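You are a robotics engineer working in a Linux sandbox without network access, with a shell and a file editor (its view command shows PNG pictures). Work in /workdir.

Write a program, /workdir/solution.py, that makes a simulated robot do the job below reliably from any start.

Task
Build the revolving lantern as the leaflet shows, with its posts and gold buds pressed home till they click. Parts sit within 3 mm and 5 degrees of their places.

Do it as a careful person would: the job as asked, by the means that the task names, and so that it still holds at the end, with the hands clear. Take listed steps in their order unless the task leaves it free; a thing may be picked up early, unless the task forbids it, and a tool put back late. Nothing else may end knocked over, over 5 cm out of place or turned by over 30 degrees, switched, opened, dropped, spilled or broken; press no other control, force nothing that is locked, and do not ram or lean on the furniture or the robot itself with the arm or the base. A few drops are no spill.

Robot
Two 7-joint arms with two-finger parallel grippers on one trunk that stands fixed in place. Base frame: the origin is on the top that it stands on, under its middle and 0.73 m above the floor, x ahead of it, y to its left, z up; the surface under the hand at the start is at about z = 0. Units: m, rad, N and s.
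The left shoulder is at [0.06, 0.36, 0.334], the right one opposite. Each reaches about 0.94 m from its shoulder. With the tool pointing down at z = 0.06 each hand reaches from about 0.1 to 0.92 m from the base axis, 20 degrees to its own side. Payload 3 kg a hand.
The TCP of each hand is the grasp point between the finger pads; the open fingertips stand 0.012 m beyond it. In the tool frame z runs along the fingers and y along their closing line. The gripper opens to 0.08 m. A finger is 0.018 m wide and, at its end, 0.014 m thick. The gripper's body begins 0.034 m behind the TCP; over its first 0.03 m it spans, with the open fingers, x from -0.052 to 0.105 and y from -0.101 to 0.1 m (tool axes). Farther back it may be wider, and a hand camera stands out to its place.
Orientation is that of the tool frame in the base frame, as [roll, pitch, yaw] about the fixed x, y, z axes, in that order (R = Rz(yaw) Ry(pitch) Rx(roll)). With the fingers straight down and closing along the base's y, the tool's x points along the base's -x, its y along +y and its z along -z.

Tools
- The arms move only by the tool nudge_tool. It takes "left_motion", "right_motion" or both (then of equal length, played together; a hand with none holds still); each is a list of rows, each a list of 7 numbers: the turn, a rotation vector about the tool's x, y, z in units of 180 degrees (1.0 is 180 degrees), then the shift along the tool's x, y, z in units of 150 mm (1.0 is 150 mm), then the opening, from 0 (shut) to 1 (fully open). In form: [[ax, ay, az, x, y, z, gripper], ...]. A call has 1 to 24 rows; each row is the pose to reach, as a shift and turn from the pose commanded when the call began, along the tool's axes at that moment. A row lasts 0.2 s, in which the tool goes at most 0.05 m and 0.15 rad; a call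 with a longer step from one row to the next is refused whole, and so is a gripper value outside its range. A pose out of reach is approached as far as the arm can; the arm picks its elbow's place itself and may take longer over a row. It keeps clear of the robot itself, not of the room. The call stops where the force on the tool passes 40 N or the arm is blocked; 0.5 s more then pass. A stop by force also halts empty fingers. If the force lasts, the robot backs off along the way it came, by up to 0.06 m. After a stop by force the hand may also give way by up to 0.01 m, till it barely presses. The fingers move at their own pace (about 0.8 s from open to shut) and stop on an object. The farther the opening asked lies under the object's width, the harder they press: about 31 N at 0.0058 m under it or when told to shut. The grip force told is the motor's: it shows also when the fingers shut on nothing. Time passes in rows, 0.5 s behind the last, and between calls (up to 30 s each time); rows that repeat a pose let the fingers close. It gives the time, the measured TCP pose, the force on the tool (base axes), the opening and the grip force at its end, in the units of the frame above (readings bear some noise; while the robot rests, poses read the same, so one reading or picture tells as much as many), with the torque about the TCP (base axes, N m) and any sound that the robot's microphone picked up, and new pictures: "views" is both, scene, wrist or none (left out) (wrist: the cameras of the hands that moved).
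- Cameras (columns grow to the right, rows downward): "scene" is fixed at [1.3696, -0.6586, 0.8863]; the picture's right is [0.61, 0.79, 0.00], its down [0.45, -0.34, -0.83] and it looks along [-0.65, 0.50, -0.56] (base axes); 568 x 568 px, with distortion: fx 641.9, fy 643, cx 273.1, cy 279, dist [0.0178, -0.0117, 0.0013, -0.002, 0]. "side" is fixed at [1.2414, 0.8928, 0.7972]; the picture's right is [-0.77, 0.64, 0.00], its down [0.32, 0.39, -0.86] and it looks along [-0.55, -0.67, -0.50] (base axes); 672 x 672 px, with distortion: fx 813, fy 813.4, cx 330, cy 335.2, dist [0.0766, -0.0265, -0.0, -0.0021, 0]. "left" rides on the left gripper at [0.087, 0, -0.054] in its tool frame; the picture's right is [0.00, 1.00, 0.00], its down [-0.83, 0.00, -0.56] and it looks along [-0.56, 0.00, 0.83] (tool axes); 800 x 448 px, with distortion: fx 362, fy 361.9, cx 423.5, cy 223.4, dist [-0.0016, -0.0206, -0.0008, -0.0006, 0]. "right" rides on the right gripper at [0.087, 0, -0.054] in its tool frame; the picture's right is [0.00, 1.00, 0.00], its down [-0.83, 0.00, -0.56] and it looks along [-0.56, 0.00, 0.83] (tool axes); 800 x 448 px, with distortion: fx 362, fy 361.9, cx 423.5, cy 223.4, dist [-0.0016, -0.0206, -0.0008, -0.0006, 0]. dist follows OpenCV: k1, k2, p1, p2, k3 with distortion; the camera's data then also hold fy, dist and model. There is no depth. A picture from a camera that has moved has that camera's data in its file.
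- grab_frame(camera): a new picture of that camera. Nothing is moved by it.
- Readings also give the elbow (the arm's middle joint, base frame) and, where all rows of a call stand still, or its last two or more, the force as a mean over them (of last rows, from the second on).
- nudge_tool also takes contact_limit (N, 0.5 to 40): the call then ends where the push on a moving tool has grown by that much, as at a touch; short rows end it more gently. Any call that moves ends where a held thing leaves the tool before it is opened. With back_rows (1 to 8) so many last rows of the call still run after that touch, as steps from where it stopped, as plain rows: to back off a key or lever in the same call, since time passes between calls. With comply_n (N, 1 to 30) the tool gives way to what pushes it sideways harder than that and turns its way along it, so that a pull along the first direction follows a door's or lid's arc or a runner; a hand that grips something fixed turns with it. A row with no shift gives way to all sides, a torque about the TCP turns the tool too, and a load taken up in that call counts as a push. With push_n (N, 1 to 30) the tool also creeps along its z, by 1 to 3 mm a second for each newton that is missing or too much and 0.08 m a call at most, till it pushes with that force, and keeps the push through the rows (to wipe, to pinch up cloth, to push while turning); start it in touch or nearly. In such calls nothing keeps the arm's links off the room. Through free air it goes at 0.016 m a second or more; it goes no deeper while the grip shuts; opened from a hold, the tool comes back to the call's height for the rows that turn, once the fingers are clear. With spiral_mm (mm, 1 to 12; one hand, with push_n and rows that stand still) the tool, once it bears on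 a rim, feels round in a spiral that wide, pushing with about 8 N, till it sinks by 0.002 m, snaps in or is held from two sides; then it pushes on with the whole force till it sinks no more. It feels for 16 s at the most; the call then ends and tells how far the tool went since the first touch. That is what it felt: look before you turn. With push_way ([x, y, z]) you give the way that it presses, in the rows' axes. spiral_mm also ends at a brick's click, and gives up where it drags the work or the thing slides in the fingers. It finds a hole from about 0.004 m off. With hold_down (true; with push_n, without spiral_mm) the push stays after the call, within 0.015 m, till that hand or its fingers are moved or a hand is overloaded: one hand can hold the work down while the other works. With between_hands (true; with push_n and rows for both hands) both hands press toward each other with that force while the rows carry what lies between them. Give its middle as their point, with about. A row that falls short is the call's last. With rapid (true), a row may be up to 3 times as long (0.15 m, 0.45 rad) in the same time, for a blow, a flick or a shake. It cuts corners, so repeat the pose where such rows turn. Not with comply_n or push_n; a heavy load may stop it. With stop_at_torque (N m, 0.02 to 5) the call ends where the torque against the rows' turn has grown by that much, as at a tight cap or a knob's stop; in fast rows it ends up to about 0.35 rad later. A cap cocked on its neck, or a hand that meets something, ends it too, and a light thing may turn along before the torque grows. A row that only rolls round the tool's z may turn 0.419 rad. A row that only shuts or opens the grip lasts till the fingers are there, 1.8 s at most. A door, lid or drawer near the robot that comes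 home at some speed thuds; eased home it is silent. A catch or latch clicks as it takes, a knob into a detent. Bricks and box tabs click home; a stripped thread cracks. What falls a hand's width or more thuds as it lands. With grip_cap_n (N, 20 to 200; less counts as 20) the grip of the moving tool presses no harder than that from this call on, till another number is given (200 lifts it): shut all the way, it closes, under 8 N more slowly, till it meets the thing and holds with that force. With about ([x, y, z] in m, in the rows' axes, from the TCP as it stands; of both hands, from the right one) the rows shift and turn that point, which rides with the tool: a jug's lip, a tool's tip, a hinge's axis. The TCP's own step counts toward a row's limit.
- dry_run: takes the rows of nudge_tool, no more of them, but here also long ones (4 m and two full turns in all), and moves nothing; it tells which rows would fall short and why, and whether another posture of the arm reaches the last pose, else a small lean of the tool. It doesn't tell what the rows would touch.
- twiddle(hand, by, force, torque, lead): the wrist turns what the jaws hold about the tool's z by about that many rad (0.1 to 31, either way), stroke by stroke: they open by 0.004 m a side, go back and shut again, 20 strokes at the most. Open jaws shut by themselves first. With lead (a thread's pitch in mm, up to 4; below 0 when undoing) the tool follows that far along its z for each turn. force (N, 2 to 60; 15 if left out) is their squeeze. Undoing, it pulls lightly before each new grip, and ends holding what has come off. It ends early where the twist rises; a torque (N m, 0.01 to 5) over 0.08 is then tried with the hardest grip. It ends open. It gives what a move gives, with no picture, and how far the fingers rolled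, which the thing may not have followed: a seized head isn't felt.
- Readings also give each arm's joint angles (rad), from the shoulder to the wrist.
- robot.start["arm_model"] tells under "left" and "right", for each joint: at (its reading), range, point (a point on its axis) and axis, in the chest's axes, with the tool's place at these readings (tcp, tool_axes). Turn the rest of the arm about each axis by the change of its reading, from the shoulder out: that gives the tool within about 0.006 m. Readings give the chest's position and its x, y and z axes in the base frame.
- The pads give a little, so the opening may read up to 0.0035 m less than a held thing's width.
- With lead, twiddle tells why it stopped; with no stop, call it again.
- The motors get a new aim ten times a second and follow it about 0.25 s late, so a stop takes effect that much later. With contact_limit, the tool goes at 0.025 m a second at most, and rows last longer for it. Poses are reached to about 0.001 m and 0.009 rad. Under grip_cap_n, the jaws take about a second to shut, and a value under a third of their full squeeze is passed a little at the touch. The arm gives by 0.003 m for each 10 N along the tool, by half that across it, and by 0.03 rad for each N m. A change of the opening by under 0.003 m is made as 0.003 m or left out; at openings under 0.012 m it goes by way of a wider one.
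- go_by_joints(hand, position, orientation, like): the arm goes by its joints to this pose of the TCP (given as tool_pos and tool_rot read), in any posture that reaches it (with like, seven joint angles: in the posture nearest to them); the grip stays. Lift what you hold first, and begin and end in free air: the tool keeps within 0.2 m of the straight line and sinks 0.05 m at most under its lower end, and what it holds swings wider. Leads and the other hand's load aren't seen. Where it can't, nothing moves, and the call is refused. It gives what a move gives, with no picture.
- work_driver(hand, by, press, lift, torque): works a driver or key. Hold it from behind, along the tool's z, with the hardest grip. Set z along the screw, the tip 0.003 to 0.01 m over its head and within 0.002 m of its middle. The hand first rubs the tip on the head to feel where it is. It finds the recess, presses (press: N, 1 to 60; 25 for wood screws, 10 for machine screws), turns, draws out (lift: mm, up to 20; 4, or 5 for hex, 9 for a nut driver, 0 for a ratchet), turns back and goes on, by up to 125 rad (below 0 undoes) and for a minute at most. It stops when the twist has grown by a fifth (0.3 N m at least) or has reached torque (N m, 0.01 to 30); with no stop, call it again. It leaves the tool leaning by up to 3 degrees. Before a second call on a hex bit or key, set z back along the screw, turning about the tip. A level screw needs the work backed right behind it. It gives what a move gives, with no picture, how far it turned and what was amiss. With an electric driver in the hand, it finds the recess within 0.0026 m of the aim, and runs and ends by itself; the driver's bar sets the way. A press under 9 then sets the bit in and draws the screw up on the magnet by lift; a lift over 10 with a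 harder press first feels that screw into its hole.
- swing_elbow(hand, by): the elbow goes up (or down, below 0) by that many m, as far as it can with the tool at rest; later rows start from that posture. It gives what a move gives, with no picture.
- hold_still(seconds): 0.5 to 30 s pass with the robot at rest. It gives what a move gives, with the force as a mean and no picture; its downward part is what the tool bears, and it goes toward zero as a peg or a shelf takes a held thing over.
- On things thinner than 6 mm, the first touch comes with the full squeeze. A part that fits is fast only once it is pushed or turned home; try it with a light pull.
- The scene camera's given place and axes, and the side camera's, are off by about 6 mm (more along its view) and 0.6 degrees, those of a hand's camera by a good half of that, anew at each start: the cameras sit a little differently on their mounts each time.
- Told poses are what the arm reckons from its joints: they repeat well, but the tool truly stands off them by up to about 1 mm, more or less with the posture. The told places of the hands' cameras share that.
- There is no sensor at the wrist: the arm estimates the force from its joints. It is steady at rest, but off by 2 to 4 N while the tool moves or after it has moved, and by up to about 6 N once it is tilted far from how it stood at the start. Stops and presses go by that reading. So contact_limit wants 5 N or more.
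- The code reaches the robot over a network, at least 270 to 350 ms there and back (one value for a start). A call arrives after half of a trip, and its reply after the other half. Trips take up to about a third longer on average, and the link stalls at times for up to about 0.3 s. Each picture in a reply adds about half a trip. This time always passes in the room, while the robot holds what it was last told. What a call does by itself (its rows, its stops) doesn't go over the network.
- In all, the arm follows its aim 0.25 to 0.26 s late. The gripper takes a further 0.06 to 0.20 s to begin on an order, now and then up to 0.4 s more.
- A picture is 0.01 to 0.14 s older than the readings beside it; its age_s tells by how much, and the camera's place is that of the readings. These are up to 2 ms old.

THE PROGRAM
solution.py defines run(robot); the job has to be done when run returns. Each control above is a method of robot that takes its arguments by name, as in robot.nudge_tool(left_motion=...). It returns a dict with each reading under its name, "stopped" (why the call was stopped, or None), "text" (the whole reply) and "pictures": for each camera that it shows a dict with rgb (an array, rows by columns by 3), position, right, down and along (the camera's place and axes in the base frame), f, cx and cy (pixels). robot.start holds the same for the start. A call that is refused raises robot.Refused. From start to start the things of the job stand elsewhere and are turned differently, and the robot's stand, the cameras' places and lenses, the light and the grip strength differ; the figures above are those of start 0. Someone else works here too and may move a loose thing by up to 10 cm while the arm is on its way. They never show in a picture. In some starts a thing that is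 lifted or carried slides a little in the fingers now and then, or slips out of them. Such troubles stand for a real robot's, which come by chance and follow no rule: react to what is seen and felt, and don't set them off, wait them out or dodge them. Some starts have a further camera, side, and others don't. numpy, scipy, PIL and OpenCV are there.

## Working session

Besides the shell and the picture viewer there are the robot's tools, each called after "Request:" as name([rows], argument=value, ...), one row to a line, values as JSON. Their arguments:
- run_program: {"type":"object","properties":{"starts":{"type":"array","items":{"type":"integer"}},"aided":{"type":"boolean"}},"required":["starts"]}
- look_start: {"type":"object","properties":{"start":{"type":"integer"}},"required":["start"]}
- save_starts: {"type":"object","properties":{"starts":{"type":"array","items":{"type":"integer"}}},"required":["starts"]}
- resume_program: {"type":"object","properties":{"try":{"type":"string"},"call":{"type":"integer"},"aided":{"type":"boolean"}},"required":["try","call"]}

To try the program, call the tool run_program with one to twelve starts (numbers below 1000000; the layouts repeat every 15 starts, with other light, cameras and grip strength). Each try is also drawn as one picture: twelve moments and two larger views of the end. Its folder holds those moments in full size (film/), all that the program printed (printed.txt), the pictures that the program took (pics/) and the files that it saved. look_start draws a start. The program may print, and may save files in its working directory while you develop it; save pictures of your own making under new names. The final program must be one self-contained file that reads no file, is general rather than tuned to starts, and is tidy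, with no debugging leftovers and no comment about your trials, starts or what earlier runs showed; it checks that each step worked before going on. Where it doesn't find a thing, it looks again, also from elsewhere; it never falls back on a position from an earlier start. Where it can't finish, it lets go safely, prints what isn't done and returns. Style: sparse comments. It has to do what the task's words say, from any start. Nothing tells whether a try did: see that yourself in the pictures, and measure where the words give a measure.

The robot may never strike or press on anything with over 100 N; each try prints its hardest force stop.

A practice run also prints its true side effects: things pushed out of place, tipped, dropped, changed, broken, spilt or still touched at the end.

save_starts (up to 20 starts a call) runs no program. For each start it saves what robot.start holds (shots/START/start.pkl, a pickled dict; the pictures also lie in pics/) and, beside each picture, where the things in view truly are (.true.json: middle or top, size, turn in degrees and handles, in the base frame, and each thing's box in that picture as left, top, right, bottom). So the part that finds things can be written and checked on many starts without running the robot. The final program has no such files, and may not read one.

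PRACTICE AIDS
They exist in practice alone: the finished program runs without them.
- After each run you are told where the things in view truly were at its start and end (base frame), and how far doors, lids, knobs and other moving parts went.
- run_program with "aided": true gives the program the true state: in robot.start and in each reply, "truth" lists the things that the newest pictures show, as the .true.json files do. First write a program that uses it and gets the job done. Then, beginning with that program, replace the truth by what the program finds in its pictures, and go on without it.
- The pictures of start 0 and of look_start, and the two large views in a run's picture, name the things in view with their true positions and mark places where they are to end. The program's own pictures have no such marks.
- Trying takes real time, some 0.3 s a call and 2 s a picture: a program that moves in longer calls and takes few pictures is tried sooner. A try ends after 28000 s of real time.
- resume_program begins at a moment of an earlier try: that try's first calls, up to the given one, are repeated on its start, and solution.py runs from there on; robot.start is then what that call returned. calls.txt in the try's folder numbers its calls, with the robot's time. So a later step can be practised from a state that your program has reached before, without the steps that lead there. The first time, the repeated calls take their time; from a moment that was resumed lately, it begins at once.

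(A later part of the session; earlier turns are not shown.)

View /workdir/dev/a.png

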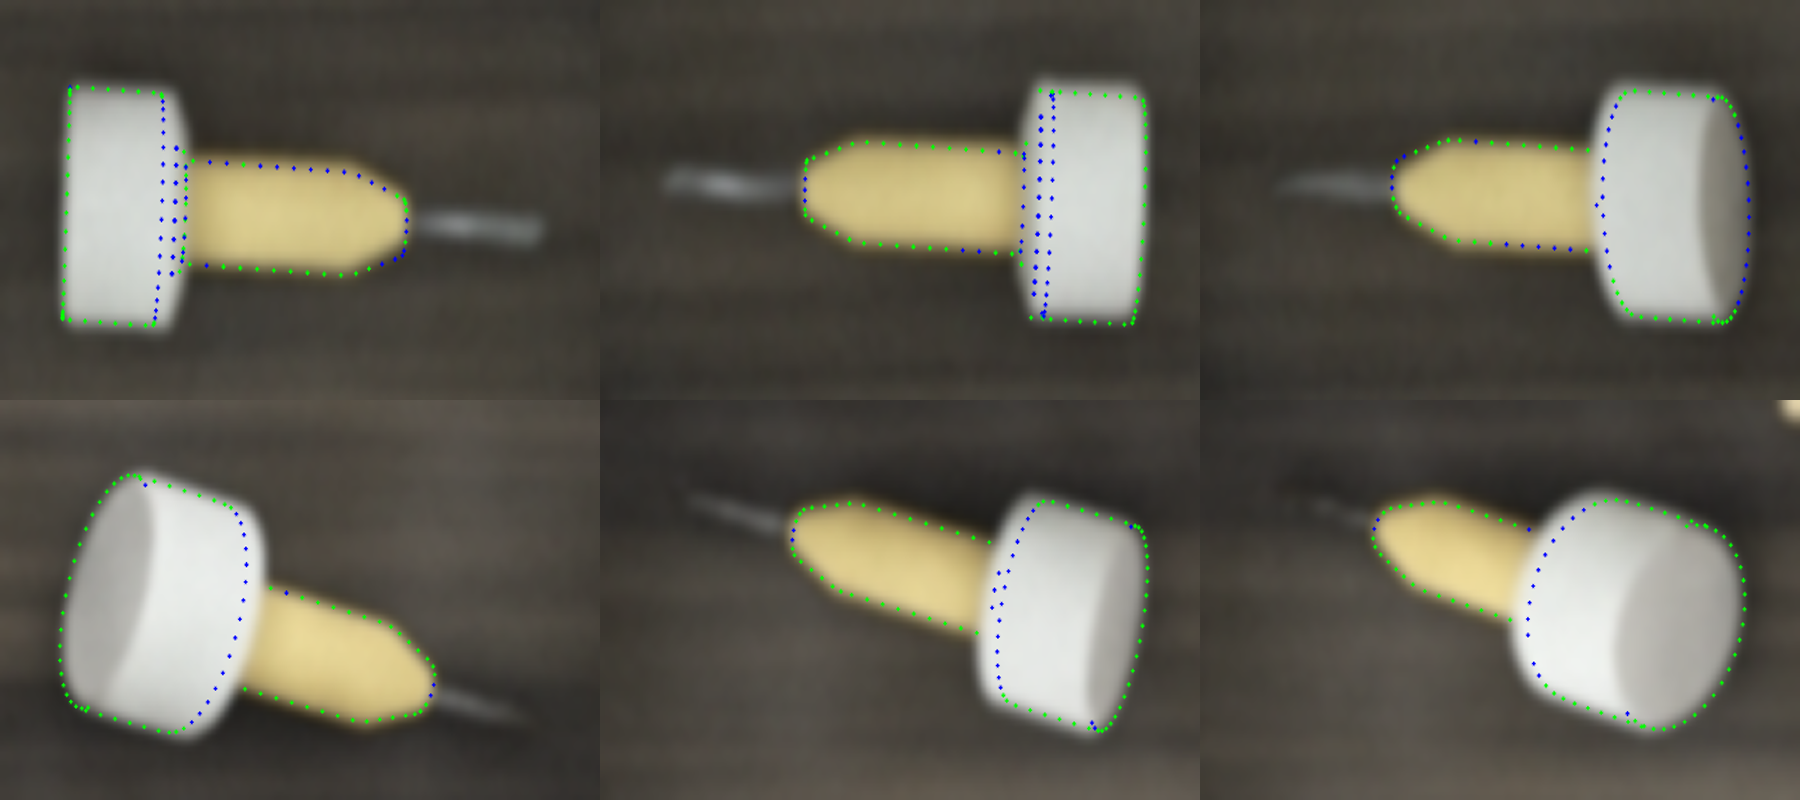

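```bash
cd /workdir && wc -l dev/src/*.py && cat dev/build.sh
```

```text
  110 dev/src/a_core.py
  110 dev/src/b_kin.py
  129 dev/src/c_shapes.py
  223 dev/src/d_sight.py
  105 dev/src/e_search.py
  123 dev/src/f_kit.py
  248 dev/src/g_scene.py
  129 dev/src/h_arm.py
  379 dev/src/i_job.py
 1556 total
#!/bin/sh
cd /workdir && cat dev/src/*.py > dev/full.py && cat dev/full.py "$@" > solution.py
```

```bash
cd /workdir/dev/src && cat a_core.py b_kin.py c_shapes.py
```

```text
"""Builds the revolving lantern: posts, lamp, drum, screens, top frame, buds."""
import itertools
import re
from dataclasses import dataclass
from functools import lru_cache

import cv2
import numpy as np
from scipy import ndimage
from scipy.spatial import cKDTree
from scipy.spatial.transform import Rotation

X, Y, Z = np.eye(3)
DEG = np.pi / 180
CORNERS = np.array([[-1, 1], [1, 1], [1, -1], [-1, -1]])


class Trouble(Exception):
    """A step did not work."""


# ---------------------------------------------------------------- geometry

def unit(v):
    v = np.asarray(v, float)
    return v / np.maximum(np.linalg.norm(v, axis=-1, keepdims=True), 1e-12)


def rot(v):
    return cv2.Rodrigues(np.asarray(v, float))[0]


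def rotvec(R):
    return Rotation.from_matrix(R[:3, :3]).as_rotvec()


def pose(p=(0, 0, 0), R=None):
    T = np.eye(4)
    T[:3, 3] = p
    if R is not None:
        T[:3, :3] = R[:3, :3]
    return T


def spin(v):
    return pose(R=rot(v))


def upright(p, yaw=0.0):
    return pose(p, rot(Z * yaw))


def pointing(p, axis):
    """A pose at p whose z lies along axis and whose y is level."""
    axis = unit(axis)
    return pose(p, rot(Z * np.arctan2(axis[1], axis[0])) @ rot(Y * np.arccos(np.clip(axis[2], -1, 1))))


def inv(T):
    return pose(-T[:3, :3].T @ T[:3, 3], T[:3, :3].T)


def carry(T, points):
    return np.asarray(points, float) @ T[:3, :3].T + T[:3, 3]


def shifted(T, d):
    return pose(T[:3, 3] + d, T)


def at(T):
    return T[:3, 3]


def yaw_of(T):
    return np.arctan2(T[1, 0], T[0, 0])


def tilt_of(T):
    return np.arccos(np.clip(T[2, 2], -1, 1))


def gap(a, b):
    return np.linalg.norm(np.asarray(a)[:2] - np.asarray(b)[:2])


def wrap(angle, period=2 * np.pi):
    return (angle + period / 2) % period - period / 2


def angle_between(A, B):
    return np.linalg.norm(rotvec(inv(A) @ B))


def twist_between(A, B):
    """The turn about its own z that brings A nearest to B."""
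    R = inv(A) @ B
    return np.arctan2(R[1, 0] - R[0, 1], R[0, 0] + R[1, 1])


def roll_pitch_yaw(T):
    """Angles about the fixed axes; also right at a pitch of 90 degrees."""
    yaw = yaw_of(T)
    R = rot(-Z * yaw) @ T[:3, :3]
    return [np.arctan2(-R[1, 2], R[1, 1]), np.arctan2(-R[2, 0], R[0, 0]), yaw]


def hand_pose(p, yaw=0.0, pitch=0.0, roll=0.0):
    """Fingers down; at yaw 0 the camera is on the robot's side, and pitch raises it."""
    return pose(p, rot(Z * yaw) @ rot(Y * pitch) @ rot(X * roll) @ np.diag([-1.0, 1, -1]))


# ---------------------------------------------------------------- arm model

def box(x, y, z):
    """Centre and half sizes from three ranges in mm; a single number means plus and minus."""
    spans = np.array([(-r, r) if np.isscalar(r) else r for r in (x, y, z)]) / 1000
    return np.array([spans.mean(1), (spans[:, 1] - spans[:, 0]) / 2])


def box_corners(boxes, signs=np.array(list(itertools.product((-1, 1), repeat=3)))):
    return (boxes[:, None, 0] + boxes[:, None, 1] * signs).reshape(-1, 3)


def box_distance(boxes, points):
    if not len(points):
        return np.inf
    d = np.abs(points[:, None] - boxes[:, 0]) - boxes[:, 1]
    return (np.linalg.norm(np.maximum(d, 0), axis=2) + np.minimum(d.max(2), 0)).min()


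HAND_BOXES = np.array([
    box(21, 102, (-64, -34)), box(32, 102, (-126, -64)),
    box((-52, -20), 22, (-86, -36)), box((70, 106), 18, (-80, -36)), box((30, 85), 10, (-110, -65)),
    box(46, 46, (-165, -100)), box(42, 92, (-160, -110))])


@lru_cache
def finger_boxes(opening):
    w = opening * 500
    return np.array([box(half, sorted((s * w, s * (w + thick))), z) for s in (-1, 1)
                     for half, thick, z in ((9, 14, (0, 12)), (9, 18, (-12, 0)), (11, 26, (-34, -12)))])


class Kinematics:
    """Forward and inverse kinematics of one arm, for many postures at once."""
    LOW_MARGIN = np.array([0.16, 0.16, 0.16, 0.5, 0.16, 0.16, 0.16])
    HIGH_MARGIN = np.array([0.16, 0.16, 0.16, 0.06, 0.16, 0.16, 0.16])

    def __init__(self, model, chest):
        self.ref = np.array(model['at'])
        self.low, self.high = np.array(model['range']).T
        self.points = carry(chest, model['point'])
        self.axes = unit(model['axis']) @ chest[:3, :3].T
        self.tool = chest @ pose(model['tcp'], Rotation.from_matrix(np.array(model['tool_axes']).T).as_matrix())
        self.cross = np.array([np.cross(np.eye(3), a) for a in self.axes])

    def forward(self, q):
        """Tool poses, joint points and joint axes."""
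        q = np.atleast_2d(q) - self.ref
        T = np.tile(np.eye(4), (len(q), 1, 1))
        points, axes = [], []
        for p, a, K, angle in zip(self.points, self.axes, self.cross, q.T[:, :, None, None]):
            points.append(T[:, :3, :3] @ p + T[:, :3, 3])
            axes.append(T[:, :3, :3] @ a)
            R = np.eye(3) + np.sin(angle) * K + (1 - np.cos(angle)) * (K @ K)
            T[:, :3, 3] = points[-1] - T[:, :3, :3] @ R @ p
            T[:, :3, :3] = T[:, :3, :3] @ R
        return T @ self.tool, np.stack(points, 1), np.stack(axes, 1)

    def strain(self, q):
        """Cost of a posture and its gradient: elbow up, wrist straight, away from the limits."""
        weight = np.array([0.0, 0.0, 0.5, 0.0, 0.05, 0.0, 0.02])
        off = q - (self.low + self.high) / 2
        over = np.sign(off) * np.maximum(np.abs(off) - (self.high - self.low) / 2 + 0.6, 0)
        return (weight * off ** 2 + 4 * over ** 2).sum(-1), 2 * weight * off + 8 * over

    def inverse(self, targets, seeds, relax=True, rounds=40):
        """Postures for the targets, and whether each one got there well inside the limits."""
        q = np.array(seeds, float)
        for k in range(rounds + 1):
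            T, points, axes = self.forward(q)
            turn = Rotation.from_matrix(targets[:, :3, :3] @ T[:, :3, :3].transpose(0, 2, 1)).as_rotvec()
            error = np.c_[targets[:, :3, 3] - T[:, :3, 3], 0.3 * turn]
            if k == rounds:
                break
            J = np.concatenate([np.cross(axes, T[:, None, :3, 3] - points), 0.3 * axes], 2)
            solve = J @ np.linalg.inv(J.transpose(0, 2, 1) @ J + 2e-4 * np.eye(6))
            drift = -0.25 * self.strain(q)[1] * (relax and k < rounds - 6)
            step = drift + np.einsum('nij,nj->ni', solve, error - np.einsum('nij,ni->nj', J, drift))
            step /= np.maximum(np.abs(step).max(1, keepdims=True) / 0.4, 1)
            q = np.clip(q + step, self.low + 0.05, self.high - 0.05)
        inside = ((q > self.low + self.LOW_MARGIN) & (q < self.high - self.HIGH_MARGIN)).all(1)
        return q, inside & (np.linalg.norm(error, axis=1) < 5e-4)

    def postures(self, targets, near):
        """Postures that reach the poses, as (cost, number of the pose, joints), the best first."""
        wrists = [(0.0, -2.4), (0.0, -0.8), (0.0, 0.8), (1.4, -2.0), (-1.4, -2.0), (1.4, 0.4), (-1.4, 0.4)]
        number = np.repeat(np.arange(len(targets)), len(wrists) + 1)
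        reach = np.array(targets)[number, :3, 3] - self.points[0]
        swing = np.arctan2(reach[:, 1], reach[:, 0]) * np.sign(self.axes[0, 2])
        seeds = np.tile([near] + [[0.0, 0.2, 0.0, 2.1, roll, 1.0, twist] for roll, twist in wrists], (len(targets), 1))
        seeds[:, 0] = swing
        q, good = self.inverse(np.array(targets)[number], seeds)
        good &= (np.abs(q[:, 2]) < 1.3) & (np.abs(q[:, 0] - swing) < 1.4)
        cost = self.strain(q)[0] + 0.02 * ((q - near) ** 2).sum(1) + 2 * (reach[:, :2] ** 2).sum(1)
        found = []
        for k in np.flatnonzero(good)[np.argsort(cost[good])]:
            if all(n != number[k] or np.abs(q[k] - other).max() > 0.3 for _, n, other in found):
                found.append((cost[k], number[k], q[k]))
        return found

    def balls(self, q):
        """Balls round the wrist and forearm: centres (n, k, 3) and radii (k)."""
        T, points, axes = self.forward(q)
        elbow, wrist, along = points[:, 3], points[:, 5], T[:, :3, 2]
        centres = [T[:, :3, 3] - d * along for d in (0.175, 0.215)]
        centres += [wrist + s * axes[:, 5] for s in (-0.075, 0.0, 0.075)]
        centres += [wrist + s * (elbow - wrist) for s in (0.2, 0.4, 0.6, 0.8, 1.0)]
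        return np.stack(centres, 1), np.array([52, 55, 62, 60, 62, 80, 78, 75, 75, 85]) / 1000


# ---------------------------------------------------------------- shapes

TABLE, RED, MAROON, PINK, YELLOW, GOLD, WOOD, WHITE, GREEN, DARK, PLAIN = range(-1, 10)


class Solid:
    """A convex body of one colour, made of stacked polygons."""

    def __init__(self, colour, rings):
        self.colour, self.rings = colour, rings
        ahead = np.roll(rings, -1, 1)
        sides = unit(np.cross(ahead[:-1] - rings[:-1], rings[1:] - rings[:-1]))
        cap = np.broadcast_to(Z, rings[:1].shape)
        faces = np.r_[-cap, sides, cap]
        self.normals = np.r_[[-Z, Z], sides.reshape(-1, 3)]
        self.offsets = (self.normals * np.r_[rings[[0, -1], 0], rings[:-1].reshape(-1, 3)]).sum(1)
        # Each edge: its two ends and the normals of its two faces.
        self.edges = np.r_[np.stack([rings, ahead, faces[:-1], faces[1:]], 2),
                           np.stack([rings[:-1], rings[1:], np.roll(sides, 1, 1), sides], 2)].reshape(-1, 4, 3)


def brick(colour, centre, half):
    return Solid(colour, np.array([[centre + half * (i, j, k) for i, j in CORNERS[::-1]] for k in (-1, 1)]))


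def block(colour, x, y, z):
    return brick(colour, *box(x, y, z))


def rod(colour, profile, centre=(0, 0), sides=20):
    """A round body from (radius, height) pairs in mm."""
    angle = np.linspace(0, 2 * np.pi, sides, endpoint=False)
    circle = np.c_[np.cos(angle), np.sin(angle)] * (1 + (np.pi / sides) ** 2 / 4)
    return Solid(colour, np.array([np.c_[centre + r * circle, np.full(sides, z)] for r, z in profile]) / 1000)


class Shape:
    """Solids joined into one part, with points along their edges and over their skin."""

    def __init__(self, solids, spacing=0.004, skin=0.008):
        self.solids = solids
        self.colours = np.array([s.colour for s in solids])
        self.normals = np.concatenate([s.normals for s in solids])
        self.offsets = np.concatenate([s.offsets for s in solids])
        self.first = np.cumsum([0] + [len(s.offsets) for s in solids[:-1]])
        spans = np.array([(s.rings.min((0, 1)), s.rings.max((0, 1))) for s in solids])
        self.boxes = np.stack([spans.mean(1), (spans[:, 1] - spans[:, 0]) / 2], 1)
        low, high = spans[:, 0].min(0), spans[:, 1].max(0)
        self.middle, self.radius = (low + high) / 2, np.linalg.norm(high - low) / 2

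        edges = np.concatenate([s.edges for s in solids])
        owner = np.repeat(np.arange(len(solids)), [len(s.edges) for s in solids])
        run = edges[:, 1] - edges[:, 0]
        count = np.ceil(np.linalg.norm(run, axis=1) / spacing).astype(int)
        index = np.repeat(np.arange(len(edges)), count)
        share = np.concatenate([(np.arange(n) + 0.5) / n for n in count])
        self.points = edges[index, 0] + share[:, None] * run[index]
        self.runs, self.faces, self.owner = (run / count[:, None])[index], edges[index, 2:], owner[index]

        grid = np.stack(np.meshgrid(*[np.linspace(a, b, int((b - a) / skin) + 2) for a, b in zip(low, high)]), -1)
        grid = grid.reshape(-1, 3)
        depth = np.maximum.reduceat(grid @ self.normals.T - self.offsets, self.first, 1).min(1)
        cloud = np.r_[edges[:, 0], self.points, grid[(depth < 1e-4) & (depth > -skin)]]
        self.cloud = cloud[np.unique(np.round(cloud / spacing), axis=0, return_index=True)[1]]

    def cast(self, origin, rays):
        """Distance along each ray to the first solid that it meets, and that solid's number."""
        slope = rays @ self.normals.T
        reach = (self.offsets - self.normals @ origin) / np.where(slope == 0, 1e-12, slope)
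        enter = np.maximum.reduceat(np.where(slope < 0, reach, -np.inf), self.first, 1)
        leave = np.minimum.reduceat(np.where(slope >= 0, reach, np.inf), self.first, 1)
        enter[(enter > leave) | (enter < 0)] = np.inf
        return enter.min(1), enter.argmin(1)


class Thing:
    """A shape at a place."""

    def __init__(self, shape, place):
        self.shape, self.pose = shape, place

    def moved(self, move):
        return Thing(self.shape, move @ self.pose)

    @property
    def middle(self):
        return carry(self.pose, self.shape.middle)

    @property
    def cloud(self):
        return carry(self.pose, self.shape.cloud)

    @property
    def bottom(self):
        return self.cloud[:, 2].min()


def screen_shape(colour):
    return Shape([block(colour, 54, 2.03, (12, 130)), block(WOOD, 63.5, 2, (0, 140))])


# The kit, in mm. Each part's origin is the middle of its underside; the base's and the tray's, of their top.
TRAY_TOP, BASE_TOP, PITCH = 0.012, 0.040, 0.068
BASE = Shape([block(RED, 85, 85, (-0.2, 0)), block(PLAIN, 85, 85, (-20, -0.2)), rod(PLAIN, [(22, 0), (22, 8)])]
             + [block(DARK, (x - 5.4, x + 5.4), (y - 5.4, y + 5.4), (-1, 0.03)) for x, y in CORNERS * 68],
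             spacing=0.003)
POST = Shape([block(MAROON, sorted((2.75 * x, 8 * x)), sorted((2.75 * y, 8 * y)), (14, 154)) for x, y in CORNERS]
             + [block(MAROON, 5, 5, (0, 14)), block(MAROON, 4, 4, (14, 154)),
                rod(WOOD, [(3.5, 154), (3.5, 171), (2, 176)], sides=12)])
YELLOW_SCREEN, PINK_SCREEN = screen_shape(YELLOW), screen_shape(PINK)
LAMP = Shape([rod(WHITE, [(18, 23.8), (18, 24), (8, 27)]), rod(GOLD, [(8, 27), (8, 66), (4.5, 78)], sides=16),
              rod(WHITE, [(18, 0), (18, 21)]), rod(PLAIN, [(18, 21), (18, 23.8)]),
              rod(PLAIN, [(2, 78), (2, 112)], sides=8)])
DRUM = Shape([rod(GOLD, [(45.5, 83), (45.5, 86)]), rod(PLAIN, [(46, 0), (46, 83)], sides=32),
              rod(GREEN, [(46.05, 2), (46.05, 8.5)], sides=32), rod(GREEN, [(46.05, 74), (46.05, 81)], sides=32),
              rod(PLAIN, [(8, 86), (8, 105)], sides=12)], spacing=0.006)
FRAME_BARS = [(82, span) for span in ((-82, -54), 7, (54, 82))]
FRAME = Shape([block(colour, *spans, z) for colour, z in ((RED, (7.8, 8)), (PLAIN, (0, 7.8)))
               for bar in FRAME_BARS for spans in (bar, bar[::-1])]
              + [rod(PLAIN, [(4.4, 7), (4.4, 8.03)], c, sides=12) for c in CORNERS * 68]
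              + [rod(GOLD, [(10.5, 8), (10.5, 32), (9, 34)])])
BUD = Shape([rod(GOLD, [(9.5, 0), (11, 1.5), (11, 14), (8, 22), (0.7, 30)], sides=16)], spacing=0.002, skin=0.005)
TRAY = Shape([block(WOOD, 160, 430, (-12, 0)), block(WOOD, (-160, -152), 430, (0, 8))], spacing=0.006, skin=1)
LEAFLET = Shape([block(WHITE, (-1, 0), 210, (0, 30)), block(WHITE, (-1, 0), 210, (30, 297))], spacing=0.008, skin=0.012)
COUNTER = Shape([block(PLAIN, 300, (0, 50), (0, 85)), block(PLAIN, 300, (50, 150), (0, 170))], spacing=0.015, skin=0.015)
POST_RACK = Shape([block(WOOD, 15, 28, (-2, 14))])
SCREEN_RACK = Shape([block(WOOD, span, 28, (-4, 20)) for span in ((-50, -32), (32, 50))])
```

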